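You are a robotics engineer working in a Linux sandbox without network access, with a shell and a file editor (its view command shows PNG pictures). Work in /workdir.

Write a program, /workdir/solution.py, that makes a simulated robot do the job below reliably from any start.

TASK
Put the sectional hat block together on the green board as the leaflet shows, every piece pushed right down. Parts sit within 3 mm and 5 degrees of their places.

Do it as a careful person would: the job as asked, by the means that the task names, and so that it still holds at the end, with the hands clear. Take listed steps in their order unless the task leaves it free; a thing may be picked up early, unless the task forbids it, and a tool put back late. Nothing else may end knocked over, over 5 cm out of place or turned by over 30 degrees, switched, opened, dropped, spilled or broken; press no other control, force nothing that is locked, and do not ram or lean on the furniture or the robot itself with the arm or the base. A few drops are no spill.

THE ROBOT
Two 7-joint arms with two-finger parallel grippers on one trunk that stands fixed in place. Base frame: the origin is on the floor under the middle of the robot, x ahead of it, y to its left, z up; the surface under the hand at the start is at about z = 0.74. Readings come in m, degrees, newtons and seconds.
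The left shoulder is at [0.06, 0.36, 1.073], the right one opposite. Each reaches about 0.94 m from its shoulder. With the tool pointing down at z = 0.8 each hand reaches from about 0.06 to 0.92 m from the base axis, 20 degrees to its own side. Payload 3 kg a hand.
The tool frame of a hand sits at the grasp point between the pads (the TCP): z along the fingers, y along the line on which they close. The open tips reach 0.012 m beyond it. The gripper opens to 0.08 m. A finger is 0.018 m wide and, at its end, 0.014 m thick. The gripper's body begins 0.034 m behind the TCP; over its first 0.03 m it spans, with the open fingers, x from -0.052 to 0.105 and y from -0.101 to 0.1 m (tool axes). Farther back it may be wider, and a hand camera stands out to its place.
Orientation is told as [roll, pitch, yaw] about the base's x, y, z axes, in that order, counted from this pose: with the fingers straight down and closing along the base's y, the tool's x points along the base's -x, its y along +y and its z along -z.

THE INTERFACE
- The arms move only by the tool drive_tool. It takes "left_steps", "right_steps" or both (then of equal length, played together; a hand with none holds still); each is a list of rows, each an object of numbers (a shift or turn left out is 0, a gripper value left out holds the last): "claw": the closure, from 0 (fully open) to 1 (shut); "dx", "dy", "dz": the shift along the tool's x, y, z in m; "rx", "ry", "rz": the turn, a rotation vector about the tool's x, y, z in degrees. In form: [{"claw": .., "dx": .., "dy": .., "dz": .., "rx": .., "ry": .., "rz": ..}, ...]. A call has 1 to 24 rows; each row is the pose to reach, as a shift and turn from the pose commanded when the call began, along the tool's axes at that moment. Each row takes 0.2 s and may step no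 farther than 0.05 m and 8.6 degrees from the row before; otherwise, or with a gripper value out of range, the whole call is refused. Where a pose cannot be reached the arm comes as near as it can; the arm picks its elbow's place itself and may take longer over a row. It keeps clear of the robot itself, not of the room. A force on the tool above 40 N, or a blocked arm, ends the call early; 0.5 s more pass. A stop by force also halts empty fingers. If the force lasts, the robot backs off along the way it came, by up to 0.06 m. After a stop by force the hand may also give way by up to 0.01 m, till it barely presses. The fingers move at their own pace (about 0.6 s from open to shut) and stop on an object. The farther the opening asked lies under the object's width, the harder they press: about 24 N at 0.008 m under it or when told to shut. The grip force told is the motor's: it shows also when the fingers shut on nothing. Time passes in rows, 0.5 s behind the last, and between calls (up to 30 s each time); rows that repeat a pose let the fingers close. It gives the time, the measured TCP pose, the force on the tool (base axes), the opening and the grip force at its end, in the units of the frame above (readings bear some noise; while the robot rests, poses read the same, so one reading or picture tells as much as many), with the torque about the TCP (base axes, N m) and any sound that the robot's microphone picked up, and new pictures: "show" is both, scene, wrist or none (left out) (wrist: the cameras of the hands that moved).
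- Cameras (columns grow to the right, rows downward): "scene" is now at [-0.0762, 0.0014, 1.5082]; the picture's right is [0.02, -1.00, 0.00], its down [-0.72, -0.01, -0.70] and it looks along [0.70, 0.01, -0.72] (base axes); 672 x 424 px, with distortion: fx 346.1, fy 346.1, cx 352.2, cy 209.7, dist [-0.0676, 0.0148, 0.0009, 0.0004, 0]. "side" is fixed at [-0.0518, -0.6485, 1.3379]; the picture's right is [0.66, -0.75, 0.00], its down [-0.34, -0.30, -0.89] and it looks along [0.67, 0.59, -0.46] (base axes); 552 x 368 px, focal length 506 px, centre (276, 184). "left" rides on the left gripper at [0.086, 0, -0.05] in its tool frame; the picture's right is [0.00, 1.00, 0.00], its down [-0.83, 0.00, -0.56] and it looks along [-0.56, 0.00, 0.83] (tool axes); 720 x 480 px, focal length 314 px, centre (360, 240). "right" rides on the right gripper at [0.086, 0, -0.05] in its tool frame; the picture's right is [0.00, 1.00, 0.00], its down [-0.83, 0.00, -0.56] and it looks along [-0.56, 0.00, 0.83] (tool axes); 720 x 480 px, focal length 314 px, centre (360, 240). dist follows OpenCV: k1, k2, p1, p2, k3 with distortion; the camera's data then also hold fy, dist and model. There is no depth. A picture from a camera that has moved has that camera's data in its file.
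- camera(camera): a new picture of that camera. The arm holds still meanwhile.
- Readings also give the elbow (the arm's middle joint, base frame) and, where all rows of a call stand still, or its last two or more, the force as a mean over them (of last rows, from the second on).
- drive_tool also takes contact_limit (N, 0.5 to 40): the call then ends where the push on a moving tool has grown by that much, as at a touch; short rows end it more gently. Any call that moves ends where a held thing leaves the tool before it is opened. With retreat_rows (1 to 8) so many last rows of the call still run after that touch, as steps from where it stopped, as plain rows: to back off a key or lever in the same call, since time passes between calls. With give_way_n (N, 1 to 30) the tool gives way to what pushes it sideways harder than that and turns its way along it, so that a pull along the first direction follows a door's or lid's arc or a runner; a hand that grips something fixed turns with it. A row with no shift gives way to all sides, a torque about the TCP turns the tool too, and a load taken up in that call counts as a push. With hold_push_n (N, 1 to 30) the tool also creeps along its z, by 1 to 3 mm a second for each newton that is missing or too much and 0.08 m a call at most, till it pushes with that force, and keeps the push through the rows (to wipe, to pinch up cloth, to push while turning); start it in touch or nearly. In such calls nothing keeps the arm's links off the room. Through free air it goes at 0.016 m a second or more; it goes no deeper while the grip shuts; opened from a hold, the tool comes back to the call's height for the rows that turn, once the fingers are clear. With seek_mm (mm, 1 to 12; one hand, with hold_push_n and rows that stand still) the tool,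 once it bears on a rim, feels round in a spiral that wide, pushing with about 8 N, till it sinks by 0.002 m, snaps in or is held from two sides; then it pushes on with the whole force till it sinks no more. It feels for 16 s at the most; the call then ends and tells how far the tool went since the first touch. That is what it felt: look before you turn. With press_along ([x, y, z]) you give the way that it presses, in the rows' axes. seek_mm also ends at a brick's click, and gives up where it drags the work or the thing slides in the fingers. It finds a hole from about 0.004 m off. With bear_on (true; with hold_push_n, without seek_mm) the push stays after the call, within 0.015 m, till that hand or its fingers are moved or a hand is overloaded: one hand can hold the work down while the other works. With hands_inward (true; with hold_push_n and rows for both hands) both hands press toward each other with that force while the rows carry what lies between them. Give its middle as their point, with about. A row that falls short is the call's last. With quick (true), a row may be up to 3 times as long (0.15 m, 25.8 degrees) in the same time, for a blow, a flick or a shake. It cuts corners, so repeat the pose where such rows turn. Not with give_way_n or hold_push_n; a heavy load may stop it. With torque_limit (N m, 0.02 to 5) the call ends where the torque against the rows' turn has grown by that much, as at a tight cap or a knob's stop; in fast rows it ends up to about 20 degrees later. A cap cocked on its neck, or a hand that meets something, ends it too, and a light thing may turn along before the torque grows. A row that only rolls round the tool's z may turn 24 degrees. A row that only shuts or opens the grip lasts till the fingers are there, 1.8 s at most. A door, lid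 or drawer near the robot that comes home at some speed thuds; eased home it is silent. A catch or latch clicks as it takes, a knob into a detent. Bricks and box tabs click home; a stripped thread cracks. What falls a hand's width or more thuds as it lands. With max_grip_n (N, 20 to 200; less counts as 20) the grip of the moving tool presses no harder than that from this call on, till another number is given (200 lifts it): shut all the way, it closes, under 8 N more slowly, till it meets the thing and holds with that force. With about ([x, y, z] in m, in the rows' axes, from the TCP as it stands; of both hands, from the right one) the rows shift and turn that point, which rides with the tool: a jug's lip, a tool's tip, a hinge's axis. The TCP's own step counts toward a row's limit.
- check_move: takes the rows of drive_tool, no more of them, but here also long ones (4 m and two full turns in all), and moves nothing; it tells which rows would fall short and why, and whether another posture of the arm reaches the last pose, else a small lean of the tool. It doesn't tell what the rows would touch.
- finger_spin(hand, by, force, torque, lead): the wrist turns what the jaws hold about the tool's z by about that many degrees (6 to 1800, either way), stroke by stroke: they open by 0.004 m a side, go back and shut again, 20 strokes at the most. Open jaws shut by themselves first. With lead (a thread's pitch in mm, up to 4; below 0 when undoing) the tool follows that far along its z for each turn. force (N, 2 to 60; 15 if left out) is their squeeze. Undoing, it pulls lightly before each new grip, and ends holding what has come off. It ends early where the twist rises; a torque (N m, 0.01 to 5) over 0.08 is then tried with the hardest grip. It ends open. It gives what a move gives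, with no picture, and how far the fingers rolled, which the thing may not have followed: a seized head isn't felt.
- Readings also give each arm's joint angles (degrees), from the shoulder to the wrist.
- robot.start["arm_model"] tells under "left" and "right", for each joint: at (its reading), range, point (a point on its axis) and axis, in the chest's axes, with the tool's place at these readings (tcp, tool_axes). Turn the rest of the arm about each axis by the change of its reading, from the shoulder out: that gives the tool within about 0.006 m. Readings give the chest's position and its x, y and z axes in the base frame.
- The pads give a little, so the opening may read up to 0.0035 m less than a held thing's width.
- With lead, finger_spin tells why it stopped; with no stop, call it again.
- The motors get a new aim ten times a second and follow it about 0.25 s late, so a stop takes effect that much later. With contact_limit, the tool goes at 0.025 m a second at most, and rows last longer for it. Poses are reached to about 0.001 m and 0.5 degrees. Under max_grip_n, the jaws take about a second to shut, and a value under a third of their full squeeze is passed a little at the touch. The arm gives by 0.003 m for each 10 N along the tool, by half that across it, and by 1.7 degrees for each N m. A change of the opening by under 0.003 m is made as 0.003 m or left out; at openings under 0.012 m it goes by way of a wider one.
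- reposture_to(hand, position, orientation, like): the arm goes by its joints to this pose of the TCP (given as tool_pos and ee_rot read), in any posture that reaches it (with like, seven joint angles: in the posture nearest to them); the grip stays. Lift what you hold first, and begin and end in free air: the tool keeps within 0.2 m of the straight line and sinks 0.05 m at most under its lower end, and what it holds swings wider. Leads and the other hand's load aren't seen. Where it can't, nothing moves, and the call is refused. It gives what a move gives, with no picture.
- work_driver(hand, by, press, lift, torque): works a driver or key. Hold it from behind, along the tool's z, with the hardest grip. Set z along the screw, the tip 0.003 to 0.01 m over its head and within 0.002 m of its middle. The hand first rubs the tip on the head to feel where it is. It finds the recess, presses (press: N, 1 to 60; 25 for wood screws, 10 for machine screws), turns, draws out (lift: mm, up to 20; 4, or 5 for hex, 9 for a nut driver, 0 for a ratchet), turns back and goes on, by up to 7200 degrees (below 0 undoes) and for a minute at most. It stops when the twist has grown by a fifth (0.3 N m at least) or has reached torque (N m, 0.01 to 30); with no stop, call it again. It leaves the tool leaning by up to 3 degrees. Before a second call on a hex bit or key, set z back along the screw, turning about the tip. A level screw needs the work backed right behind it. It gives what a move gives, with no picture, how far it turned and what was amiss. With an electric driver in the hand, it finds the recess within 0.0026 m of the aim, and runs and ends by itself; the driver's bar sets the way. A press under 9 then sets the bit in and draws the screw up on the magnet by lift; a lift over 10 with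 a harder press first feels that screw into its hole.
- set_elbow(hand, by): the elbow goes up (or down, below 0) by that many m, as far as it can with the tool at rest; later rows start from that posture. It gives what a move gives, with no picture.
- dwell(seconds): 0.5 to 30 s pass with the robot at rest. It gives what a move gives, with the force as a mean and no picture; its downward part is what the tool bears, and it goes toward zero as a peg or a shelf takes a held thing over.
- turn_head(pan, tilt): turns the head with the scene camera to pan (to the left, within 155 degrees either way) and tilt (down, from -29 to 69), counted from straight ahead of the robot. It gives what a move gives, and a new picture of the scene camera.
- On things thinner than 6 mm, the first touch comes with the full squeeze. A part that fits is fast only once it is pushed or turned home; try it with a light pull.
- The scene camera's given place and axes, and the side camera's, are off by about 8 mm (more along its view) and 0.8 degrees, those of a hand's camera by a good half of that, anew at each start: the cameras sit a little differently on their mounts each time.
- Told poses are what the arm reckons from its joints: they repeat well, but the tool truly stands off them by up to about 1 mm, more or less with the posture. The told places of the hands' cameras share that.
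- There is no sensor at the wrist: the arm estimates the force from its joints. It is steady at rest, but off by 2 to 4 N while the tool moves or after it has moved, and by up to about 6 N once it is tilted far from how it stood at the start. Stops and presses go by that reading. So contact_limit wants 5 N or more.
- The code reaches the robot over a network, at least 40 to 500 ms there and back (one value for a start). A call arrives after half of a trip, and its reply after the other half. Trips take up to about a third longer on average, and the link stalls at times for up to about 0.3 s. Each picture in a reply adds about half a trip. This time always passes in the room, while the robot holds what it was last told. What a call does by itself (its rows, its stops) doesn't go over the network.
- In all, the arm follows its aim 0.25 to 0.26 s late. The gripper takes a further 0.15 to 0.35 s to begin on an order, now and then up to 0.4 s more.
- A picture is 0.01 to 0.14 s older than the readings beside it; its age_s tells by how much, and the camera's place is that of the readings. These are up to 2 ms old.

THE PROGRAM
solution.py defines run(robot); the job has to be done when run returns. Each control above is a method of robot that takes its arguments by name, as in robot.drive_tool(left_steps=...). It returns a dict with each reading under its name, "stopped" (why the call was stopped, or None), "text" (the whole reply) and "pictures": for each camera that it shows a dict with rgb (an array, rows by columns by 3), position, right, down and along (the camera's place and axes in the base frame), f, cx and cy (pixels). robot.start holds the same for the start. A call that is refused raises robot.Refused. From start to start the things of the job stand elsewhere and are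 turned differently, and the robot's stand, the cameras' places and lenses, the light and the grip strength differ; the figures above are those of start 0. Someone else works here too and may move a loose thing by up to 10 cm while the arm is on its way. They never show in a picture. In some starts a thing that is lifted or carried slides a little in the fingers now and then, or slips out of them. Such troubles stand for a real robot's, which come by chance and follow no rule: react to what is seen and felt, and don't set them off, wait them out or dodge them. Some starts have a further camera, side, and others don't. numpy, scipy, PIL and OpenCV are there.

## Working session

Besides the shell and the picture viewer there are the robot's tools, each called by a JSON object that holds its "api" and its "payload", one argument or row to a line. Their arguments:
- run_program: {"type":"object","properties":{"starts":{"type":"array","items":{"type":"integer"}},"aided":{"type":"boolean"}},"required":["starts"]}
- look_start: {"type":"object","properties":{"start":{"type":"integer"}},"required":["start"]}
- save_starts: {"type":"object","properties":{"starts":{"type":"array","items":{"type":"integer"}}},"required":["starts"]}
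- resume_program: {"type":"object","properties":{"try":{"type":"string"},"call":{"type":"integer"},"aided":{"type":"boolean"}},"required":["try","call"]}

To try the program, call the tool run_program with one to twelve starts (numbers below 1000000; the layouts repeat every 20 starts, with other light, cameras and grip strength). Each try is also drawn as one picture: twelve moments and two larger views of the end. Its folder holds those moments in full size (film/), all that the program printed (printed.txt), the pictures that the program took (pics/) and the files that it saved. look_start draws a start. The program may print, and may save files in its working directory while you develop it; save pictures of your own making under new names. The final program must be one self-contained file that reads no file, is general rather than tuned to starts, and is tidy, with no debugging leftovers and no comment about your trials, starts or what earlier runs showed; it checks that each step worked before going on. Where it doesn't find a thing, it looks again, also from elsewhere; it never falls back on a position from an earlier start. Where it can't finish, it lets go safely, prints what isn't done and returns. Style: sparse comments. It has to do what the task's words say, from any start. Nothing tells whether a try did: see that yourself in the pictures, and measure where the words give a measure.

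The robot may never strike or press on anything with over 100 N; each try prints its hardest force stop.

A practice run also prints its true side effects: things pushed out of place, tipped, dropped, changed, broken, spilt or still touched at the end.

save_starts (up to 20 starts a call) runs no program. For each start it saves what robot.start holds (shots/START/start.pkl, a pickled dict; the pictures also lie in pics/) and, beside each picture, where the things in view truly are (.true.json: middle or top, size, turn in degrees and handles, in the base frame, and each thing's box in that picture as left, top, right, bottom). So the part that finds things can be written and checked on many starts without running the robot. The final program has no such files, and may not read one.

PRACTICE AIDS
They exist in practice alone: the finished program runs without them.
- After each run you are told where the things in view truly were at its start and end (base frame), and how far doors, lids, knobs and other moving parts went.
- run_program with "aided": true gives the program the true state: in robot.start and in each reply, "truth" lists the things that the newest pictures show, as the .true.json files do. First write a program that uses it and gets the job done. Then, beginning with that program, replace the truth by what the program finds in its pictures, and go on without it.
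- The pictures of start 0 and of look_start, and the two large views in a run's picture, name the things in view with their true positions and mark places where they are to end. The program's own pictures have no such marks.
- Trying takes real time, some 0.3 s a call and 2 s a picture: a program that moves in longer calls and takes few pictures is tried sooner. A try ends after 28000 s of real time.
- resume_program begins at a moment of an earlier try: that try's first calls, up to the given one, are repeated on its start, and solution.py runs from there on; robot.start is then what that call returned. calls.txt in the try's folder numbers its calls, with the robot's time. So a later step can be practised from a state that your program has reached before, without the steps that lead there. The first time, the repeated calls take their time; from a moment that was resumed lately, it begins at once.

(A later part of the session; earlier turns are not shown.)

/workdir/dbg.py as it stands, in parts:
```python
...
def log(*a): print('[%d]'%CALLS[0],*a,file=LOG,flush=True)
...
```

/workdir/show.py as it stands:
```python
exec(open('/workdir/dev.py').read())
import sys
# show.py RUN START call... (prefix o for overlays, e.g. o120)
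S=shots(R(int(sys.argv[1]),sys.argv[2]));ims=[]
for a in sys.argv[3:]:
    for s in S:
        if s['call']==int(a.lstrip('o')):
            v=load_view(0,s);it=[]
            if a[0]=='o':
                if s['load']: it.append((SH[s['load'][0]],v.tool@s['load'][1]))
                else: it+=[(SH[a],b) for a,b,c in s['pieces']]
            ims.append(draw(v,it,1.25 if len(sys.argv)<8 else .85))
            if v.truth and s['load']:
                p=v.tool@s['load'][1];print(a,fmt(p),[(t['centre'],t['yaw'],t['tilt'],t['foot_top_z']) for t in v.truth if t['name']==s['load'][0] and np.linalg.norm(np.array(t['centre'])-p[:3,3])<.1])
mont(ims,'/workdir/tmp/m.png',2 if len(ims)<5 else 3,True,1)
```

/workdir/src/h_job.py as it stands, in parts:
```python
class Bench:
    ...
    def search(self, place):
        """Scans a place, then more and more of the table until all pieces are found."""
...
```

{"api": "run_program", "payload": {
  "starts": [150,151,152,153,154,155,156,157,158,159]
}}

```text
start 150: the program ran to its end; ended at 953 s after 474 calls; force stops 0; side effects: none; picture: runs/051_start150/film.png
truly, at the start (base frame, m): long brim piece middle [0.648, 0.064, 0.752], turned 1.0 degrees; short brim piece middle [0.64, 0.15, 0.752], turned 90.0 degrees; crown end piece middle [0.533, -0.335, 0.777], turned -80.0 degrees; crown side piece middle [0.719, -0.349, 0.777], turned -103.0 degrees; sizing slip middle [0.502, -0.526, 0.782], turned -68.0 degrees; long brim piece middle [0.609, 0.243, 0.752], turned 2.0 degrees; short brim piece middle [0.586, 0.334, 0.752], turned -88.0 degrees; crown end piece middle [0.629, -0.427, 0.777], turned -86.0 degrees; crown side piece middle [0.68, -0.507, 0.777], turned -69.0 degrees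; sizing slip middle [0.515, -0.559, 0.782], turned -68.0 degrees; crown wedge middle [0.716, -0.596, 0.777], turned 87.0 degrees; leaflet middle [0.888, 0.031, 0.873], turned -91.0 degrees; slip holder middle [0.509, -0.542, 0.751], turned -68.0 degrees
truly, at the end (base frame, m): long brim piece middle [0.556, -0.13, 0.77], turned 90.0 degrees; short brim piece middle [0.642, -0.227, 0.77], turned -90.0 degrees; crown end piece middle [0.642, -0.19, 0.795], turned -90.0 degrees; crown side piece middle [0.595, -0.131, 0.795], turned 90.0 degrees; sizing slip middle [0.644, -0.104, 0.795], turned 90.0 degrees; long brim piece middle [0.728, -0.13, 0.77], turned -90.0 degrees; short brim piece middle [0.642, -0.033, 0.77], turned 90.0 degrees; crown end piece middle [0.642, -0.071, 0.795], turned 90.0 degrees; crown side piece middle [0.689, -0.131, 0.795], turned -90.0 degrees; sizing slip middle [0.643, -0.157, 0.795], turned -90.0 degrees; crown wedge middle [0.643, -0.131, 0.795], turned 90.0 degrees; slip holder middle [0.509, -0.542, 0.751], turned -68.0 degrees; red felt flower middle [0.555, 0.515, 0.746], turned -90.0 degrees; yellow felt flower middle [0.555, 0.43, 0.746], turned -67.0 degrees; pink felt flower middle [0.64, 0.515, 0.746], turned -44.0 degrees; blue felt flower middle [0.64, 0.43, 0.746], turned -21.0 degrees
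truly, parts that move: iron heat dial turns from 0 (shut) to 270 (open) degrees: 0 at the start, 0 to 0 on the way, 0 at the end
Looking again: the crown wedge did not go down.
The hat block is together.

start 151: the program ran to its end; ended at 1079 s after 517 calls; force stops 0; side effects: none; picture: runs/051_start151/film.png
truly, at the start (base frame, m): long brim piece middle [0.69, 0.17, 0.752], turned 0.0 degrees; short brim piece middle [0.69, 0.25, 0.752], turned 90.0 degrees; crown end piece middle [0.642, -0.231, 0.777], turned -86.0 degrees; crown side piece middle [0.777, -0.264, 0.777], turned -93.0 degrees; sizing slip middle [0.621, -0.417, 0.782], turned -82.0 degrees; long brim piece middle [0.69, 0.33, 0.752], turned 0.0 degrees; short brim piece middle [0.631, 0.414, 0.752], turned 91.0 degrees; crown end piece middle [0.498, -0.334, 0.777], turned 86.0 degrees; crown side piece middle [0.708, -0.338, 0.777], turned -155.0 degrees; sizing slip middle [0.626, -0.452, 0.782], turned -82.0 degrees; crown wedge middle [0.655, -0.521, 0.777], turned 146.0 degrees; slip holder middle [0.624, -0.434, 0.751], turned -82.0 degrees; leaflet middle [0.927, 0.193, 0.873], turned -85.0 degrees
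truly, at the end (base frame, m): long brim piece middle [0.606, -0.03, 0.77], turned 90.0 degrees; short brim piece middle [0.692, -0.127, 0.77], turned -91.0 degrees; crown end piece middle [0.692, -0.089, 0.795], turned -90.0 degrees; crown side piece middle [0.645, -0.03, 0.795], turned 90.0 degrees; sizing slip middle [0.69, -0.004, 0.795], turned 90.0 degrees; long brim piece middle [0.778, -0.03, 0.77], turned -90.0 degrees; short brim piece middle [0.692, 0.067, 0.77], turned 90.0 degrees; crown end piece middle [0.693, 0.029, 0.795], turned 90.0 degrees; crown side piece middle [0.739, -0.03, 0.795], turned -90.0 degrees; sizing slip middle [0.69, -0.056, 0.795], turned -90.0 degrees; crown wedge middle [0.692, -0.03, 0.795], turned 90.0 degrees; yellow felt flower middle [0.605, 0.53, 0.746], turned -67.0 degrees; slip holder middle [0.624, -0.434, 0.751], turned -82.0 degrees; red felt flower middle [0.605, 0.615, 0.746], turned -90.0 degrees; blue felt flower middle [0.69, 0.53, 0.746], turned -21.0 degrees
Looking again: the long brim piece is no longer in its place.
Looking again: the short brim piece slipped out of the fingers.
Looking again: the short brim piece slipped out of the fingers.
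Looking again: the crown side piece slipped out of the fingers.
The hat block is together.

start 152: the program ran to its end; ended at 1111 s after 526 calls; force stops 0; side effects: none; picture: runs/051_start152/film.png
truly, at the start (base frame, m): long brim piece middle [0.727, 0.217, 0.752], turned 0.0 degrees; short brim piece middle [0.69, 0.3, 0.752], turned 90.0 degrees; crown end piece middle [0.616, -0.177, 0.777], turned -98.0 degrees; crown side piece middle [0.766, -0.197, 0.777], turned -120.0 degrees; sizing slip middle [0.622, -0.356, 0.782], turned -73.0 degrees; long brim piece middle [0.674, 0.386, 0.752], turned -4.0 degrees; short brim piece middle [0.731, 0.491, 0.752], turned 94.0 degrees; crown end piece middle [0.587, -0.281, 0.777], turned -92.0 degrees; crown side piece middle [0.759, -0.331, 0.777], turned -64.0 degrees; sizing slip middle [0.632, -0.39, 0.782], turned -73.0 degrees; crown wedge middle [0.774, -0.417, 0.777], turned 118.0 degrees; slip holder middle [0.627, -0.373, 0.751], turned -73.0 degrees; leaflet middle [0.926, -0.27, 0.873], turned 90.0 degrees
truly, at the end (base frame, m): long brim piece middle [0.606, 0.02, 0.77], turned 90.0 degrees; short brim piece middle [0.692, -0.077, 0.77], turned -90.0 degrees; crown end piece middle [0.692, -0.04, 0.795], turned -90.0 degrees; crown side piece middle [0.739, 0.019, 0.795], turned -90.0 degrees; sizing slip middle [0.692, -0.007, 0.795], turned -90.0 degrees; long brim piece middle [0.778, 0.02, 0.77], turned -90.0 degrees; short brim piece middle [0.692, 0.117, 0.77], turned 90.0 degrees; crown end piece middle [0.692, 0.079, 0.795], turned 90.0 degrees; crown side piece middle [0.645, 0.019, 0.795], turned 90.0 degrees; sizing slip middle [0.692, 0.046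, 0.795], turned 90.0 degrees; crown wedge middle [0.692, 0.019, 0.795], turned 90.0 degrees; yellow felt flower middle [0.605, 0.58, 0.746], turned -67.0 degrees; slip holder middle [0.627, -0.373, 0.751], turned -73.0 degrees; red felt flower middle [0.605, 0.665, 0.746], turned -90.0 degrees; blue felt flower middle [0.69, 0.58, 0.746], turned -21.0 degrees
truly, parts that move: iron heat dial turns from 0 (shut) to 270 (open) degrees: 0 at the start, 0 to 0 on the way, 0 at the end
Looking again: the long brim piece slipped out of the fingers.
Looking again: the crown wedge slipped out of the fingers.
Looking again: the sizing slip slipped out of the fingers.
Looking again: the sizing slip slipped out of the fingers.
The hat block is together.

start 153: the program ran to its end; ended at 883 s after 477 calls; force stops 0; side effects: none; picture: runs/051_start153/film.png
truly, at the start (base frame, m): long brim piece middle [0.647, 0.215, 0.752], turned 4.0 degrees; short brim piece middle [0.69, 0.3, 0.752], turned 90.0 degrees; crown end piece middle [0.61, -0.18, 0.777], turned -89.0 degrees; crown side piece middle [0.771, -0.182, 0.777], turned -59.0 degrees; sizing slip middle [0.66, -0.376, 0.782], turned -117.0 degrees; long brim piece middle [0.69, 0.38, 0.752], turned 0.0 degrees; short brim piece middle [0.651, 0.478, 0.752], turned 81.0 degrees; crown end piece middle [0.625, -0.262, 0.777], turned 85.0 degrees; crown side piece middle [0.782, -0.423, 0.777], turned -15.0 degrees; sizing slip middle [0.644, -0.408, 0.782], turned -117.0 degrees; crown wedge middle [0.775, -0.275, 0.777], turned 26.0 degrees; slip holder middle [0.652, -0.392, 0.751], turned -117.0 degrees; leaflet middle [0.936, 0.214, 0.873], turned -88.0 degrees
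truly, at the end (base frame, m): long brim piece middle [0.606, 0.02, 0.77], turned 90.0 degrees; short brim piece middle [0.692, -0.077, 0.77], turned -89.0 degrees; crown end piece middle [0.692, 0.079, 0.795], turned 90.0 degrees; crown side piece middle [0.739, 0.021, 0.795], turned -90.0 degrees; sizing slip middle [0.69, -0.006, 0.795], turned -90.0 degrees; long brim piece middle [0.777, 0.02, 0.77], turned -90.0 degrees; short brim piece middle [0.692, 0.117, 0.77], turned 90.0 degrees; crown end piece middle [0.692, -0.039, 0.795], turned -90.0 degrees; crown side piece middle [0.645, 0.021, 0.795], turned 90.0 degrees; sizing slip middle [0.69, 0.047, 0.795], turned 90.0 degrees; crown wedge middle [0.692, 0.02, 0.795], turned -90.0 degrees; yellow felt flower middle [0.605, 0.58, 0.746], turned -67.0 degrees; slip holder middle [0.652, -0.392, 0.751], turned -117.0 degrees; red felt flower middle [0.605, 0.665, 0.746], turned -90.0 degrees; blue felt flower middle [0.69, 0.58, 0.746], turned -21.0 degrees
truly, parts that move: iron heat dial turns from 0 (shut) to 270 (open) degrees: 0 at the start, 0 to 0 on the way, 0 at the end
Looking again: the long brim piece is no longer in its place.
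Looking again: the short brim piece slipped out of the fingers.
The hat block is together.

start 154: the program ran to its end; ended at 756 s after 428 calls; force stops 0; side effects: none; picture: runs/051_start154/film.png
truly, at the start (base frame, m): long brim piece middle [0.571, 0.11, 0.752], turned 0.0 degrees; short brim piece middle [0.59, 0.2, 0.752], turned 90.0 degrees; crown end piece middle [0.537, -0.292, 0.777], turned -98.0 degrees; crown side piece middle [0.662, -0.263, 0.777], turned -88.0 degrees; sizing slip middle [0.435, -0.483, 0.782], turned -102.0 degrees; long brim piece middle [0.59, 0.28, 0.752], turned 0.0 degrees; short brim piece middle [0.553, 0.38, 0.752], turned -83.0 degrees; crown end piece middle [0.52, -0.401, 0.777], turned -91.0 degrees; crown side piece middle [0.588, -0.473, 0.777], turned -92.0 degrees; sizing slip middle [0.428, -0.518, 0.782], turned -102.0 degrees; crown wedge middle [0.643, -0.396, 0.777], turned 36.0 degrees; slip holder middle [0.431, -0.501, 0.751], turned -102.0 degrees; leaflet middle [0.826, -0.37, 0.873], turned 90.0 degrees
truly, at the end (base frame, m): long brim piece middle [0.506, -0.08, 0.77], turned 90.0 degrees; short brim piece middle [0.592, 0.016, 0.77], turned 90.0 degrees; crown end piece middle [0.592, -0.14, 0.795], turned -90.0 degrees; crown side piece middle [0.639, -0.081, 0.795], turned -90.0 degrees; sizing slip middle [0.591, -0.054, 0.795], turned 90.0 degrees; long brim piece middle [0.678, -0.08, 0.77], turned -90.0 degrees; short brim piece middle [0.592, -0.177, 0.77], turned -90.0 degrees; crown end piece middle [0.592, -0.021, 0.795], turned 90.0 degrees; crown side piece middle [0.545, -0.081, 0.795], turned 90.0 degrees; sizing slip middle [0.591, -0.107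, 0.795], turned -90.0 degrees; crown wedge middle [0.591, -0.081, 0.795], turned 90.0 degrees; slip holder middle [0.431, -0.501, 0.751], turned -102.0 degrees; yellow felt flower middle [0.505, 0.48, 0.746], turned -67.0 degrees; red felt flower middle [0.505, 0.565, 0.746], turned -90.0 degrees; blue felt flower middle [0.59, 0.48, 0.746], turned -21.0 degrees; pink felt flower middle [0.59, 0.565, 0.746], turned -44.0 degrees
Looking again: the right hand did not get through: out of reach.
The hat block is together.

start 155: the program ran to its end; ended at 966 s after 437 calls; force stops 0; side effects: none; picture: runs/051_start155/film.png
truly, at the start (base frame, m): long brim piece middle [0.733, 0.213, 0.752], turned -2.0 degrees; short brim piece middle [0.74, 0.3, 0.752], turned 90.0 degrees; crown end piece middle [0.639, -0.178, 0.777], turned -111.0 degrees; crown side piece middle [0.789, -0.176, 0.777], turned -71.0 degrees; sizing slip middle [0.715, -0.402, 0.782], turned -67.0 degrees; long brim piece middle [0.74, 0.38, 0.752], turned 0.0 degrees; short brim piece middle [0.637, 0.478, 0.752], turned 81.0 degrees; crown end piece middle [0.64, -0.287, 0.777], turned -91.0 degrees; crown side piece middle [0.825, -0.355, 0.777], turned -90.0 degrees; sizing slip middle [0.729, -0.435, 0.782], turned -67.0 degrees; crown wedge middle [0.757, -0.287, 0.777], turned -73.0 degrees; slip holder middle [0.722, -0.418, 0.751], turned -67.0 degrees
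truly, at the end (base frame, m): long brim piece middle [0.656, 0.02, 0.77], turned 90.0 degrees; short brim piece middle [0.742, -0.077, 0.77], turned -90.0 degrees; crown end piece middle [0.742, 0.079, 0.795], turned 90.0 degrees; crown side piece middle [0.695, 0.021, 0.795], turned 90.0 degrees; sizing slip middle [0.741, 0.047, 0.795], turned 90.0 degrees; long brim piece middle [0.827, 0.02, 0.77], turned -90.0 degrees; short brim piece middle [0.742, 0.117, 0.77], turned 90.0 degrees; crown end piece middle [0.741, -0.039, 0.795], turned -90.0 degrees; crown side piece middle [0.789, 0.021, 0.795], turned -90.0 degrees; sizing slip middle [0.74, -0.005, 0.795], turned -90.0 degrees; crown wedge middle [0.742, 0.02, 0.795], turned 90.0 degrees; yellow felt flower middle [0.655, 0.58, 0.746], turned -67.0 degrees
truly, parts that move: iron heat dial turns from 0 (shut) to 270 (open) degrees: 0 at the start, 0 to 0 on the way, 0 at the end
Looking again: the crown end piece is no longer in its place.
The hat block is together.

start 156: the program ran to its end; ended at 865 s after 444 calls; force stops 1, the hardest at 40 N; side effects: none; picture: runs/051_start156/film.png
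truly, at the start (base frame, m): long brim piece middle [0.604, 0.111, 0.752], turned 1.0 degrees; short brim piece middle [0.59, 0.2, 0.752], turned 90.0 degrees; crown end piece middle [0.491, -0.292, 0.777], turned -97.0 degrees; crown side piece middle [0.672, -0.328, 0.777], turned -110.0 degrees; sizing slip middle [0.461, -0.442, 0.782], turned -88.0 degrees; long brim piece middle [0.594, 0.296, 0.752], turned 3.0 degrees; short brim piece middle [0.63, 0.389, 0.752], turned 87.0 degrees; crown end piece middle [0.522, -0.382, 0.777], turned -90.0 degrees; crown side piece middle [0.607, -0.496, 0.777], turned -110.0 degrees; sizing slip middle [0.462, -0.478, 0.782], turned -88.0 degrees; crown wedge middle [0.433, -0.553, 0.777], turned 3.0 degrees; slip holder middle [0.462, -0.46, 0.751], turned -88.0 degrees; leaflet middle [0.826, -0.37, 0.873], turned 90.0 degrees
truly, at the end (base frame, m): long brim piece middle [0.506, -0.08, 0.77], turned 90.0 degrees; short brim piece middle [0.592, -0.177, 0.77], turned -90.0 degrees; crown end piece middle [0.592, -0.139, 0.795], turned -90.0 degrees; crown side piece middle [0.545, -0.081, 0.795], turned 90.0 degrees; sizing slip middle [0.592, -0.054, 0.795], turned 90.0 degrees; long brim piece middle [0.678, -0.08, 0.77], turned -90.0 degrees; short brim piece middle [0.592, 0.017, 0.77], turned 90.0 degrees; crown end piece middle [0.592, -0.021, 0.795], turned 90.0 degrees; crown side piece middle [0.639, -0.08, 0.795], turned -90.0 degrees; sizing slip middle [0.59, -0.107, 0.795], turned -90.0 degrees; crown wedge middle [0.592, -0.08, 0.795], turned 90.0 degrees; slip holder middle [0.461, -0.462, 0.751], turned -90.0 degrees; yellow felt flower middle [0.505, 0.48, 0.746], turned -67.0 degrees;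 red felt flower middle [0.505, 0.565, 0.746], turned -90.0 degrees; blue felt flower middle [0.59, 0.48, 0.746], turned -21.0 degrees; pink felt flower middle [0.59, 0.565, 0.746], turned -44.0 degrees
Looking again: the long brim piece is no longer in its place.
Looking again: the short brim piece slipped out of the fingers.
The hat block is together.

start 157: the program ran to its end; ended at 757 s after 379 calls; force stops 0; side effects: none; picture: runs/051_start157/film.png
truly, at the start (base frame, m): long brim piece middle [0.686, 0.167, 0.752], turned 2.0 degrees; short brim piece middle [0.69, 0.25, 0.752], turned 90.0 degrees; crown end piece middle [0.597, -0.239, 0.777], turned -99.0 degrees; crown side piece middle [0.724, -0.246, 0.777], turned -73.0 degrees; sizing slip middle [0.64, -0.412, 0.782], turned -90.0 degrees; long brim piece middle [0.69, 0.33, 0.752], turned 0.0 degrees; short brim piece middle [0.668, 0.425, 0.752], turned 81.0 degrees; crown end piece middle [0.624, -0.337, 0.777], turned -99.0 degrees; crown side piece middle [0.768, -0.398, 0.777], turned -87.0 degrees; sizing slip middle [0.64, -0.448, 0.782], turned -90.0 degrees; crown wedge middle [0.505, -0.486, 0.777], turned 72.0 degrees; slip holder middle [0.64, -0.43, 0.751], turned -90.0 degrees
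truly, at the end (base frame, m): long brim piece middle [0.778, -0.03, 0.77], turned -90.0 degrees; short brim piece middle [0.692, -0.127, 0.77], turned -90.0 degrees; crown end piece middle [0.692, 0.03, 0.795], turned 90.0 degrees; crown side piece middle [0.739, -0.029, 0.795], turned -90.0 degrees; sizing slip middle [0.694, -0.003, 0.795], turned 90.0 degrees; long brim piece middle [0.606, -0.03, 0.77], turned 90.0 degrees; short brim piece middle [0.692, 0.067, 0.77], turned 90.0 degrees; crown end piece middle [0.692, -0.089, 0.795], turned -90.0 degrees; crown side piece middle [0.645, -0.029, 0.795], turned 90.0 degrees; sizing slip middle [0.69, -0.056, 0.795], turned -90.0 degrees; crown wedge middle [0.692, -0.03, 0.795], turned -90.0 degrees; yellow felt flower middle [0.605, 0.53, 0.746], turned -67.0 degrees; red felt flower middle [0.605, 0.615, 0.746], turned -90.0 degrees; slip holder middle [0.64, -0.43, 0.751], turned -90.0 degrees; blue felt flower middle [0.69, 0.53, 0.746], turned -21.0 degrees; pink felt flower middle [0.69, 0.615, 0.746], turned -44.0 degrees
The hat block is together.

start 158: the program ran to its end; ended at 684 s after 376 calls; force stops 0; side effects: none; picture: runs/051_start158/film.png
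truly, at the start (base frame, m): long brim piece middle [0.612, 0.213, 0.752], turned -1.0 degrees; short brim piece middle [0.64, 0.3, 0.752], turned 90.0 degrees; crown end piece middle [0.567, -0.187, 0.777], turned -77.0 degrees; crown side piece middle [0.704, -0.228, 0.777], turned -68.0 degrees; sizing slip middle [0.527, -0.394, 0.782], turned -62.0 degrees; long brim piece middle [0.568, 0.397, 0.752], turned 1.0 degrees; short brim piece middle [0.602, 0.485, 0.752], turned 90.0 degrees; crown end piece middle [0.578, -0.296, 0.777], turned -85.0 degrees; crown side piece middle [0.716, -0.331, 0.777], turned -177.0 degrees; sizing slip middle [0.544, -0.426, 0.782], turned -62.0 degrees; crown wedge middle [0.714, -0.442, 0.777], turned -118.0 degrees; slip holder middle [0.536, -0.41, 0.751], turned -62.0 degrees; leaflet middle [0.887, 0.214, 0.873], turned -87.0 degrees
truly, at the end (base frame, m): long brim piece middle [0.556, 0.02, 0.77], turned 90.0 degrees; short brim piece middle [0.642, -0.077, 0.77], turned -90.0 degrees; crown end piece middle [0.642, -0.039, 0.795], turned -90.0 degrees; crown side piece middle [0.595, 0.02, 0.795], turned 90.0 degrees; sizing slip middle [0.644, -0.006, 0.795], turned -90.0 degrees; long brim piece middle [0.728, 0.02, 0.77], turned -90.0 degrees; short brim piece middle [0.642, 0.117, 0.77], turned 90.0 degrees; crown end piece middle [0.642, 0.08, 0.795], turned 90.0 degrees; crown side piece middle [0.689, 0.02, 0.795], turned -90.0 degrees; sizing slip middle [0.643, 0.046, 0.795], turned 90.0 degrees; crown wedge middle [0.643, 0.02, 0.795], turned -90.0 degrees; slip holder middle [0.536, -0.41, 0.751], turned -62.0 degrees; yellow felt flower middle [0.555, 0.58, 0.746], turned -67.0 degrees; red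 felt flower middle [0.555, 0.665, 0.746], turned -90.0 degrees; blue felt flower middle [0.64, 0.58, 0.746], turned -21.0 degrees; pink felt flower middle [0.64, 0.665, 0.746], turned -44.0 degrees
truly, parts that move: iron heat dial turns from 0 (shut) to 270 (open) degrees: 0 at the start, 0 to 0 on the way, 0 at the end
The hat block is together.

start 159: the program ran to its end; ended at 835 s after 451 calls; force stops 0; side effects: none; picture: runs/051_start159/film.png
truly, at the start (base frame, m): long brim piece middle [0.698, 0.112, 0.752], turned -1.0 degrees; short brim piece middle [0.69, 0.2, 0.752], turned 90.0 degrees; crown end piece middle [0.52, -0.275, 0.777], turned -103.0 degrees; crown side piece middle [0.694, -0.338, 0.777], turned -96.0 degrees; sizing slip middle [0.615, -0.468, 0.782], turned -82.0 degrees; long brim piece middle [0.69, 0.28, 0.752], turned 0.0 degrees; short brim piece middle [0.592, 0.382, 0.752], turned 103.0 degrees; crown end piece middle [0.571, -0.384, 0.777], turned -100.0 degrees; crown side piece middle [0.664, -0.577, 0.777], turned -76.0 degrees; sizing slip middle [0.62, -0.504, 0.782], turned -82.0 degrees; crown wedge middle [0.792, -0.326, 0.777], turned 93.0 degrees; slip holder middle [0.618, -0.486, 0.751], turned -82.0 degrees
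truly, at the end (base frame, m): long brim piece middle [0.606, -0.08, 0.77], turned 90.0 degrees; short brim piece middle [0.692, -0.177, 0.77], turned -90.0 degrees; crown end piece middle [0.692, -0.14, 0.795], turned -90.0 degrees; crown side piece middle [0.739, -0.081, 0.795], turned -90.0 degrees; sizing slip middle [0.694, -0.054, 0.795], turned 90.0 degrees; long brim piece middle [0.778, -0.08, 0.77], turned -90.0 degrees; short brim piece middle [0.692, 0.017, 0.77], turned 90.0 degrees; crown end piece middle [0.692, -0.022, 0.795], turned 90.0 degrees; crown side piece middle [0.645, -0.081, 0.795], turned 90.0 degrees; sizing slip middle [0.693, -0.107, 0.795], turned -90.0 degrees; crown wedge middle [0.693, -0.081, 0.795], turned -90.0 degrees; yellow felt flower middle [0.605, 0.48, 0.746], turned -67.0 degrees; slip holder middle [0.618, -0.486, 0.751], turned -82.0 degrees; red felt flower middle [0.605, 0.565, 0.746], turned -90.0 degrees; blue felt flower middle [0.69, 0.48, 0.746], turned -21.0 degrees; pink felt flower middle [0.69, 0.565, 0.746], turned -44.0 degrees
Looking again: the crown end piece slipped out of the fingers.
Looking again: the crown end piece slipped out of the fingers.
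Looking again: the sizing slip slipped out of the fingers.
The hat block is together.
```

```bash
cd /workdir; grep -n -B22 -A12 "TROUBLE" runs/051_start150/log.txt | cut -c1-175 | grep -v "text:" | head -50; echo; grep -B8 -A3 "TROUBLE" runs/051_start154/log.txt | cut -c1-200; echo; grep -B4 -A3 "passed its limit" runs/051_start156/log.txt | cut -c1-175
```

```text
111-[304]   board [-0.3, 0.4, -0.1, -0.0, 0.0, 0.1] 0.38
112-[306]    stop: stopped in row 7 (right hand): the force on the tool changed by as much as was asked; the commanded pose now lies on the row's line, as far along as t
113-[306]   down early 22.7 [-0.4, 0.8, 77.7, 0.5, -0.6, -0.0] F [-1.5, -0.9, 1.3] open 46.8 t 576
114-[307]    stop: stopped in row 2 (right hand): it sank and bears again, or is held from two sides; the commanded pose is now the measured one
116-[307]   down early 22.7 [9.7, 2.3, 43.1, 1.4, -9.0, -0.0] F [-1.6, -0.7, 0.3] open 45.3 t 586
117-[309]   held [-0.0, -0.0, -0.0, 0.0, -0.0, -0.0] 0.01 [16.5, 0.9, 12.7, -0.4, -3.4, 0.8] 0.26 SLID
118-[309]   board [-0.1, 0.4, -0.1, -0.0, 0.0, 0.1] 0.5
119-[311]   held [-0.2, -0.1, -0.1, -0.1, -0.1, 0.1] 0.17 [6.0, 0.7, 11.3, -0.9, 4.2, 1.0] 0.24 
120-[311]   board [-0.1, 0.4, -0.1, 0.0, 0.0, 0.0] 0.41
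121-[313]    stop: stopped in row 17 (right hand): the force on the tool changed by as much as was asked; the commanded pose now lies on the row's line, as far along as 
122-[313]   down early 25.9 [1.2, 1.1, 36.4, 0.5, -0.7, 0.1] F [-1.8, -0.7, 0.7] open 45.3 t 598
124-[314]   down early 25.9 [6.3, -0.9, 35.3, 0.4, -0.4, -1.5] F [-1.2, 3.5, 7.7] open 45.3 t 615
125-[316]   held [0.1, -0.0, -0.1, -0.1, 0.3, 0.1] 0.05 [4.5, 0.3, 6.0, 1.1, 12.1, -1.0] 0.21 SLID
126-[316]   board [-0.1, 0.1, -0.1, -0.0, 0.0, 0.1] 0.4
127-[318]   held [-0.0, 0.0, 0.0, 0.1, -0.0, -0.1] 0.21 [-2.7, 0.7, -7.2, -0.1, 1.3, 0.2] 0.27 
128-[318]   board [-0.2, 0.1, -0.1, 0.0, 0.0, 0.0] 0.39
129-[320]    stop: stopped in row 18 (right hand): the force on the tool changed by as much as was asked; the commanded pose now lies on the row's line, as far along as 
130-[320]   down early 23.8 [1.9, 1.2, 35.1, 0.0, -0.7, 0.0] F [-0.5, 0.0, 0.5] open 45.3 t 627
132-[321]   down early 23.8 [7.4, 1.1, 30.7, 0.1, -0.7, -1.8] F [-3.0, 3.7, 4.8] open 45.3 t 644
133:[322] TROUBLE the crown wedge did not go down 
134-[326]   held [0.2, -0.3, -0.2, 0.1, 0.2, -0.1] 0.02 [13.5, 0.4, 9.2, -0.0, 13.7, -0.4] 0.3 SLID
135-[328]   held [-0.1, 0.1, 0.0, 0.0, 0.0, -0.1] 0.3 [0.6, -0.1, 1.5, 0.1, 1.1, 0.2] 0.3 
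136-[342]   found crown wedge (396.5 -144.4 757.8) yaw 40.3 tilt 0.0 85.6 0.9 none
137-[342] == crown wedge seat None left cost 18.9 G [-8, 0, 74] ax 1 tool [-140, -17, 19] skew 0  from (396.5 -144.4 757.8) yaw 40.3 tilt 0.0 85.6
138-[346]   pre [0.1, -0.3, -0.9, -0.2, -0.0, 0.0] 0.81
139-[348]   pre [0.2, -0.6, -1.2, -0.3, -0.0, 0.0] 0.84
140-[353]   shut [-0.8, 0.3, -0.6, 0.1, 0.1, 0.0] 0.52 0.0453
141-[357]   held [-0.2, -0.2, 0.0, 0.1, -0.3, 0.1] 0.91 [-0.2, -0.2, 0.0, 0.2, -0.5, 0.3] 0.92 
142-[361] == crown wedge seat 0 right cost 4.3 G [0, 0, 74] ax 1 tool [30, -3, 5] skew 0  from (422.2 -128.6 740.0) yaw -150.0 tilt 0.0 0.0
143-[365]    short: left hand out of reach, approached as far as the arm can: row 1
144-[369]   pre [-0.3, 0.1, -0.1, -0.0, 0.0, -0.2] 0.9
145-[371]   pre [-0.3, 0.3, -0.3, -0.0, -0.0, -0.3] 0.94

[314]    short: right hand out of reach, approached as far as the arm can: row 11 (row 11: joint 4 at its end (1 is at the shoulder); short by 0.019 m and 0.0 degrees)
[315]    short: right hand out of reach, approached as far as the arm can: row 1
[316]    short: right hand out of reach, approached as far as the arm can: row 2 (row 2: joint 4 at its end (1 is at the shoulder); short by 0.005 m and 0.0 degrees)
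[317]    short: right hand out of reach, approached as far as the arm can: row 1
[318]    short: right hand out of reach, approached as far as the arm can: row 2 (row 2: joint 4 at its end (1 is at the shoulder); short by 0.012 m and 0.0 degrees)
[319]    short: right hand out of reach, approached as far as the arm can: row 1
[320]    short: right hand out of reach, approached as far as the arm can: row 2 (row 2: joint 4 at its end (1 is at the shoulder); short by 0.013 m and 0.0 degrees)
[321]    short: right hand out of reach, approached as far as the arm can: row 1
[321] TROUBLE the right hand did not get through: out of reach 
[322]    short: right hand out of reach, approached as far as the arm can: row 8 (row 8: joint 4 at its end (1 is at the shoulder); short by 0.018 m and 3.0 degrees)
[323]    short: right hand out of reach, approached as far as the arm can: row 1
[324]    short: right hand out of reach, approached as far as the arm can: row 3 (row 3: joint 4 at its end (1 is at the shoulder); short by 0.014 m and 0.0 degrees)

[223]   inspect [-0.6, 0.2, 0.1, 0.0, -0.0, 0.2] 0.66
[223] == drag crown end piece right [-0.05   0.087  0.   ] 0.0 from (523.5 -382.0 740.5) yaw -90.0 tilt -0.0 -0.0
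[226]    stop: stopped in row 11 (right hand): the force on the tool changed by as much as was asked; the commanded pose now lies on the row's line, as far along as 
[226]   touch 0.1 F [1.9, -0.3, 2.2] open 0.0 t 456
[227]    stop: stopped in row 11 (right hand): the force on the tool passed its limit at 40 N (the readings are from after the stop); the commanded pose is now the m
[227]   dragged [20.5, 35.5, -1.4, 0.0, -0.2, 0.0] F [1.8, 0.0, -1.7] open 10.1 t 459
[236]    short: right hand out of reach, approached as far as the arm can: row 1
[239]    short: right hand out of reach, approached as far as the arm can: row 1
```

```bash
cd /workdir && sed -n 100,112p runs/051_start150/log.txt | cut -c1-170; python show.py 51 150 o300 o304 o309 o316 2>&1 | tail -3; grep -E "^(29[5-9]|30[0-9]) " runs/051_start150/joints.txt | cut -c1-100
```

```text
[291]   shut [-0.2, 14.2, 1.1, 10.0, 0.3, -2.0] 0.22 0.0468
[295]    short: right hand out of reach, approached as far as the arm can: row 1
[296]   held [-0.2, -0.1, 0.2, -0.2, 0.2, 0.1] 0.18 [-2.0, -0.2, 1.6, -1.0, 1.0, -0.1] 0.24 
[296]   board [0.1, 0.2, -0.1, 0.0, 0.0, 0.0] 0.54
[298]    stop: stopped in row 9 (right hand): the force on the tool changed by as much as was asked; the commanded pose now lies on the row's line, as far along as t
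[298]   down early 15.1 [0.9, -0.6, 70.9, -0.5, 0.1, -0.2] F [0.5, 0.8, 1.7] open 46.8 t 563
[300]   held [-0.2, -0.1, 0.2, -0.2, 0.1, 0.2] 0.19 [1.1, -1.4, -5.9, 0.6, -13.5, 0.5] 0.33 SLID
[300]   board [0.2, 0.2, -0.1, 0.0, 0.0, 0.0] 0.53
[302]   held [-0.1, -0.2, -0.0, -0.2, 0.1, 0.1] 0.18 [-4.3, -0.4, -3.1, -2.1, -22.7, 2.9] 0.35 SLID
[302]   board [0.0, 0.3, -0.1, 0.0, 0.0, 0.0] 0.42
[304]   held [0.2, 0.1, -0.0, 0.0, -0.8, 0.0] 0.52 [0.2, 0.1, -0.0, 0.0, -0.8, 0.0] 0.52 
[304]   board [-0.3, 0.4, -0.1, -0.0, 0.0, 0.1] 0.38
[306]    stop: stopped in row 7 (right hand): the force on the tool changed by as much as was asked; the commanded pose now lies on the row's line, as far along as t
295 set_e r [643, -130, 924] [0, 6, -177] [-9, 25, 32, 114, -22, 41, -146] el [260, -346, 1331]
297 drive r [643, -132, 924] [0, 6, -177] [-9, 25, 32, 114, -22, 42, -147] el [261, -347, 1330]
298 drive r [644, -131, 903] [0, 6, -177] [-8, 27, 31, 114, -24, 40, -145] el [271, -346, 1322]
299 drive r [643, -131, 925] [0, 6, -177] [-9, 25, 32, 114, -22, 42, -146] el [260, -347, 1331]
301 drive r [644, -133, 918] [0, 19, -176] [-4, 22, 25, 122, -37, 24, -134] el [247, -339, 1340]
303 drive r [649, -133, 919] [0, 42, -173] [16, 22, 0, 118, -107, 6, -66] el [246, -308, 1336]
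305 drive r [649, -132, 919] [0, 43, -173] [16, 22, 0, 118, -109, 6, -64] el [247, -308, 1336]
306 drive r [648, -132, 904] [0, 43, -173] [14, 24, 2, 117, -117, 8, -57] el [255, -308, 1330]
307 drive r [648, -131, 870] [0, 52, -173] [9, 27, 11, 118, -141, 21, -33] el [270, -310, 1318]
308 drive r [648, -132, 919] [0, 52, -173] [10, 21, 9, 119, -135, 16, -40] el [243, -314, 1339]
```

View /workdir/tmp/m.png

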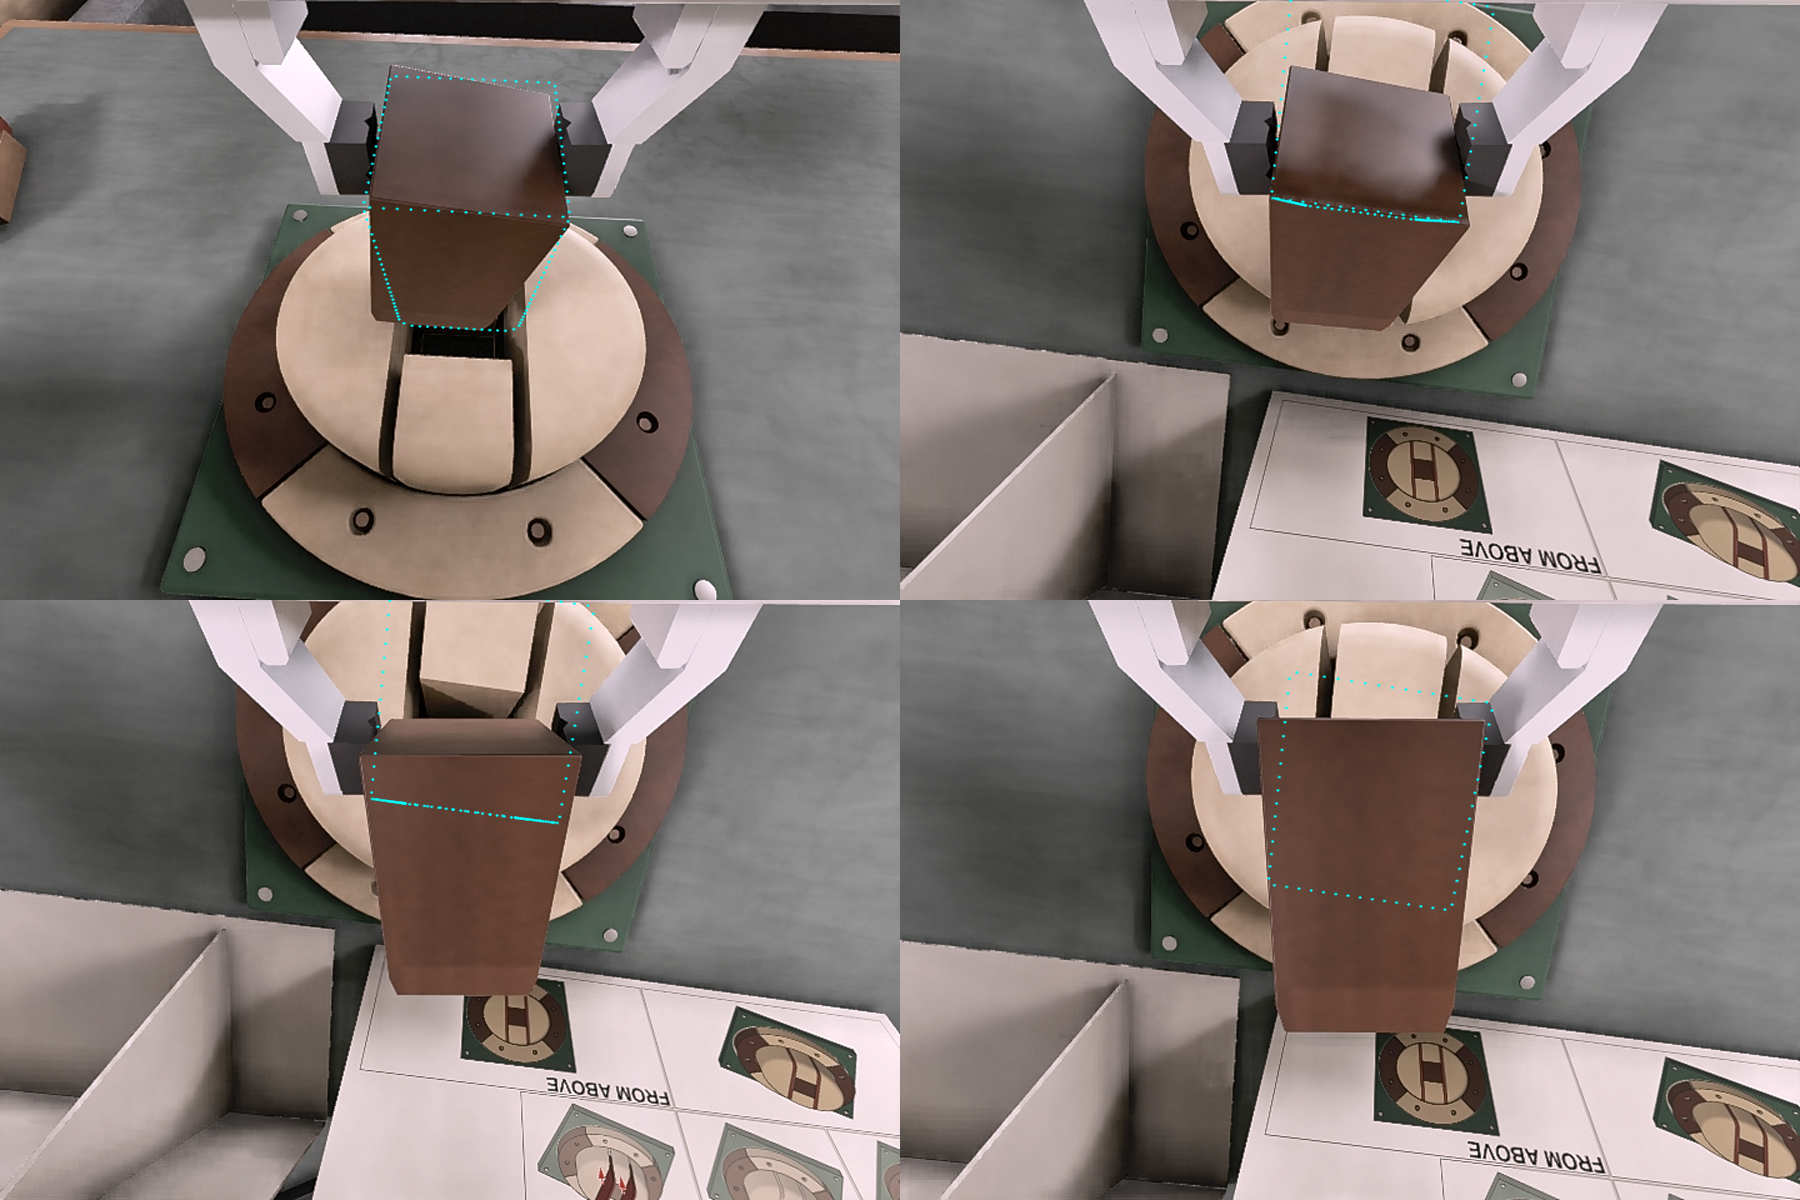

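```bash
cd /workdir && python - <<'E'
import glob,re,collections,numpy as np
D=collections.defaultdict(list);SK=[]
for f in sorted(glob.glob('runs/0[345][0-9]_start*/log.txt')):
    if int(f[5:8])<39: continue
    sh=None;sk=0
    for l in open(f):
        m=re.search(r'== (.*?) seat (\S+) .*skew (\d+)',l)
        if m: sh=m[1];sk=int(m[3]);head=l[:120]
        m=re.search(r'shut (\[.*?\]) ([\d.]+)',l)
        if m and sk: SK.append((f[5:17],head.strip()[:105],m[1],m[2]))
        m=re.search(r'held \[.*?\] ([\d.]+) \[.*?\] ([\d.]+) ?(SLID)?',l)
        if m and sh: D[sh].append((float(m[2] if m[3] else m[1]),f[5:17],l[:6]))
for k,v in D.items():
    a=np.array([x[0] for x in v]);print(k,len(a),np.percentile(a,[1,5,25,50]).round(2),[x for x in sorted(v)[:7]])
for s in SK: print(*s)
E
grep -n "def take" -A22 src/h_job.py; grep -n "def refit_load" -A30 src/h_job.py
```

```text
long brim piece 77 [0.57 0.63 0.68 0.71] [(0.56, '039_start112', '[64]  '), (0.57, '040_start124', '[64]  '), (0.6, '040_start124', '[92]  '), (0.63, '039_start112', '[89]  '), (0.63, '050_start148', '[64]  '), (0.64, '040_start124', '[96]  '), (0.64, '051_start157', '[88]  ')]
short brim piece 75 [0.21 0.42 0.57 0.65] [(0.07, '051_start156', '[163] '), (0.26, '040_start122', '[151] '), (0.28, '040_start124', '[146] '), (0.33, '039_start112', '[146] '), (0.46, '040_start124', '[148] '), (0.49, '051_start152', '[163] '), (0.5, '040_start129', '[160] ')]
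crown end piece 97 [0.44 0.56 0.75 0.78] [(0.43, '039_start112', '[208] '), (0.44, '039_start112', '[202] '), (0.47, '039_start112', '[206] '), (0.51, '040_start124', '[213] '), (0.52, '051_start151', '[272] '), (0.57, '040_start123', '[220] '), (0.57, '042_start129', '[240] ')]
crown side piece 105 [0.56 0.58 0.66 0.7 ] [(0.35, '051_start151', '[352] '), (0.56, '040_start120', '[248] '), (0.56, '040_start121', '[284] '), (0.56, '051_start157', '[268] '), (0.58, '043_start133', '[282] '), (0.58, '051_start154', '[226] '), (0.6, '040_start126', '[233] ')]
crown wedge 60 [0.18 0.21 0.57 0.72] [(0.17, '051_start150', '[311] '), (0.18, '051_start150', '[296] '), (0.21, '051_start150', '[316] '), (0.21, '051_start150', '[318] '), (0.26, '051_start150', '[309] '), (0.3, '051_start150', '[326] '), (0.3, '051_start150', '[328] ')]
sizing slip 111 [0.5  0.59 0.72 0.78] [(0.44, '040_start124', '[648] '), (0.5, '040_start122', '[376] '), (0.54, '043_start132', '[538] '), (0.57, '040_start124', '[363] '), (0.58, '039_start114', '[367] '), (0.58, '051_start159', '[351] '), (0.6, '040_start124', '[483] ')]
039_start113 [227] == crown side piece seat None right cost 13.0 G [2, 8, 62] ax 0 tool [164, -3, -12] skew 4  from (7 [-10.5, -0.2, 2.5, -0.1, 9.4, -1.7] 0.32
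043_start132 [375] == crown wedge seat 0 right cost 10.5 G [0, 0, 74] ax 1 tool [28, -3, 5] skew 3  from (774.3 -418.2 [0.2, -15.2, 1.3, -10.0, -0.1, -1.2] 0.16
043_start133 [293] == crown side piece seat 180 right cost 12.8 G [2, 0, 57] ax 0 tool [-15, -2, -6] skew 5  from (781 [-19.1, 0.5, 5.1, 0.1, 19.9, -1.2] 0.22
043_start136 [306] == crown side piece seat None right cost 21.9 G [9, 0, 37] ax 1 tool [105, 33, 9] skew 2  from (503 [1.6, 5.0, -1.5, 9.3, 0.1, 5.2] 0.84
051_start150 [278] == crown wedge seat 0 right cost 10.5 G [0, 0, 74] ax 1 tool [-3, 0, 6] skew 3  from (716.1 -596.6  [-0.2, 14.2, 1.1, 10.0, 0.3, -2.0] 0.22
051_start152 [286] == crown wedge seat 0 right cost 10.5 G [0, 0, 74] ax 1 tool [28, -3, 5] skew 3  from (774.2 -417.0 [-0.2, 12.1, 1.0, 9.9, 0.1, -0.2] 0.21
051_start152 [310] == crown wedge seat 0 right cost 10.5 G [0, 0, 74] ax 1 tool [31, -3, 5] skew 3  from (776.3 -423.8 [0.2, -12.0, 1.2, -9.9, -0.1, -0.0] 0.2
051_start153 [294] == crown side piece seat 180 right cost 12.8 G [2, 0, 57] ax 0 tool [-15, -2, -6] skew 5  from (781 [-19.8, 0.9, 6.2, 0.2, 19.9, -2.1] 0.2
051_start156 [175] == short brim piece seat -90 right cost 8.3 G [11, 10, 16] ax 0 tool [7, 31, 13] skew 3  from (576. [3.2, -1.0, 0.2, 0.6, -8.1, 1.7] 0.25
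198:    def take(self, arm, piece, grasp, skew, offset):
199-        """Slides the fingers over the piece from the offset and closes them."""
200-        shape, width = piece.shape, piece.shape.widths[grasp]
201-        tool = piece.pose @ shape.grasps[grasp] @ SKEWS[skew]
202-        arm.go(moved(tool, offset), opening=width + finger_room(skew))
203-        arm.grip(width + finger_room(skew))
204-        arm.go(tool, 0.005, contact_limit=12)
205-        arm.grip(0)
206-        if not max(width - 0.005, 0.003) < arm.opening < width + 0.003:
207-            arm.avoided.append(tool)
208-            raise Trouble(f"the fingers did not close on the {shape.name}")
209-        view = arm.look()
210-        pose, _ = fit_piece(shape, view.tool @ SKEWS[skew] @ inverse(view.tool) @ piece.pose, [view],
211-                            (0.0007, 0.003, 0.0007, 0.7, 0.5, 3), (0.003, 0.002, 0.001, 0.001),
212-                            self.solids(piece), view.tool)
213-        log("  shut", mm(untwist(inverse(piece.pose) @ pose)), round(_, 2), arm.opening)
214-        arm.load = Load(piece, inverse(view.tool) @ pose, arm.opening)
215-
216-    def side_views(self, arm):
217-        """A picture of what one hand holds, taken by the other hand and told in the first one's frame."""
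218-        other, (piece, held, _) = self.arms[arm is self.arms[0]], arm.load
219-        relief = self.relief(piece)
220-        parts = [box_corners(*box) for box in HAND_BOXES] + finger_corners(arm.opening)
233:    def refit_load(self, arm, side_views=()):
234-        """Looks how the piece sits in the fingers now, for it may have slid or swung between the pads."""
235-        piece, held, width = arm.load
236-        view = arm.look()
237-        views, others = [view, *side_views], self.solids(piece)
238-
239-        def refined(pose):
240-            return fit_piece(piece.shape, pose, views, (0.004, 0.0005, 0.004, 1, 4, 1), (0.005, 0.003, 0.002, 0.001),
241-                             others, view.tool)
242-
243-        pose, support = fit_piece(piece.shape, view.tool @ held, views, (0.0007, 0.0004, 0.0007, 0.7, 1.5, 0.7),
244-                                  (0.002, 0.001, 0.001), others, view.tool)
245-        other, better = pose, support
246-        for angles in ((0,), (-8, 8), (-16, 16), (-24, 24)):
247-            fits = [refined(view.tool @ shift(x, 0, z) @ turn(y=angle) @ held)
248-                    for x, z, angle in product((-0.008, 0, 0.008), (0, 0.008, 0.016, 0.024), angles)]
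249-            best, score = refined(max(fits, key=lambda found: found[1])[0])
250-            if score > better + 0.002 * angles[-1]:
251-                other, better = best, score
252-            if better > 0.6:
253-                break
254-        log("  held", mm(untwist(inverse(view.tool) @ pose @ inverse(held))), round(support, 2),
255-            mm(untwist(inverse(view.tool) @ other @ inverse(held))), round(better, 2), "SLID" * int(better > max(support + 0.08, min(1.7 * support, 0.5))))
256-        slid = better > max(support + 0.08, min(1.7 * support, 0.5))
257-        arm.load = Load(piece, inverse(view.tool) @ (other if slid else pose), width)
258-        self.check_held(arm, view)
259-        return view
260-
261-    def hand_over(self, plan):
262-        giver, taker, piece, shape = plan.arm, plan.ending.arm, plan.piece, plan.piece.shape
263-        relief = self.relief(piece)
```

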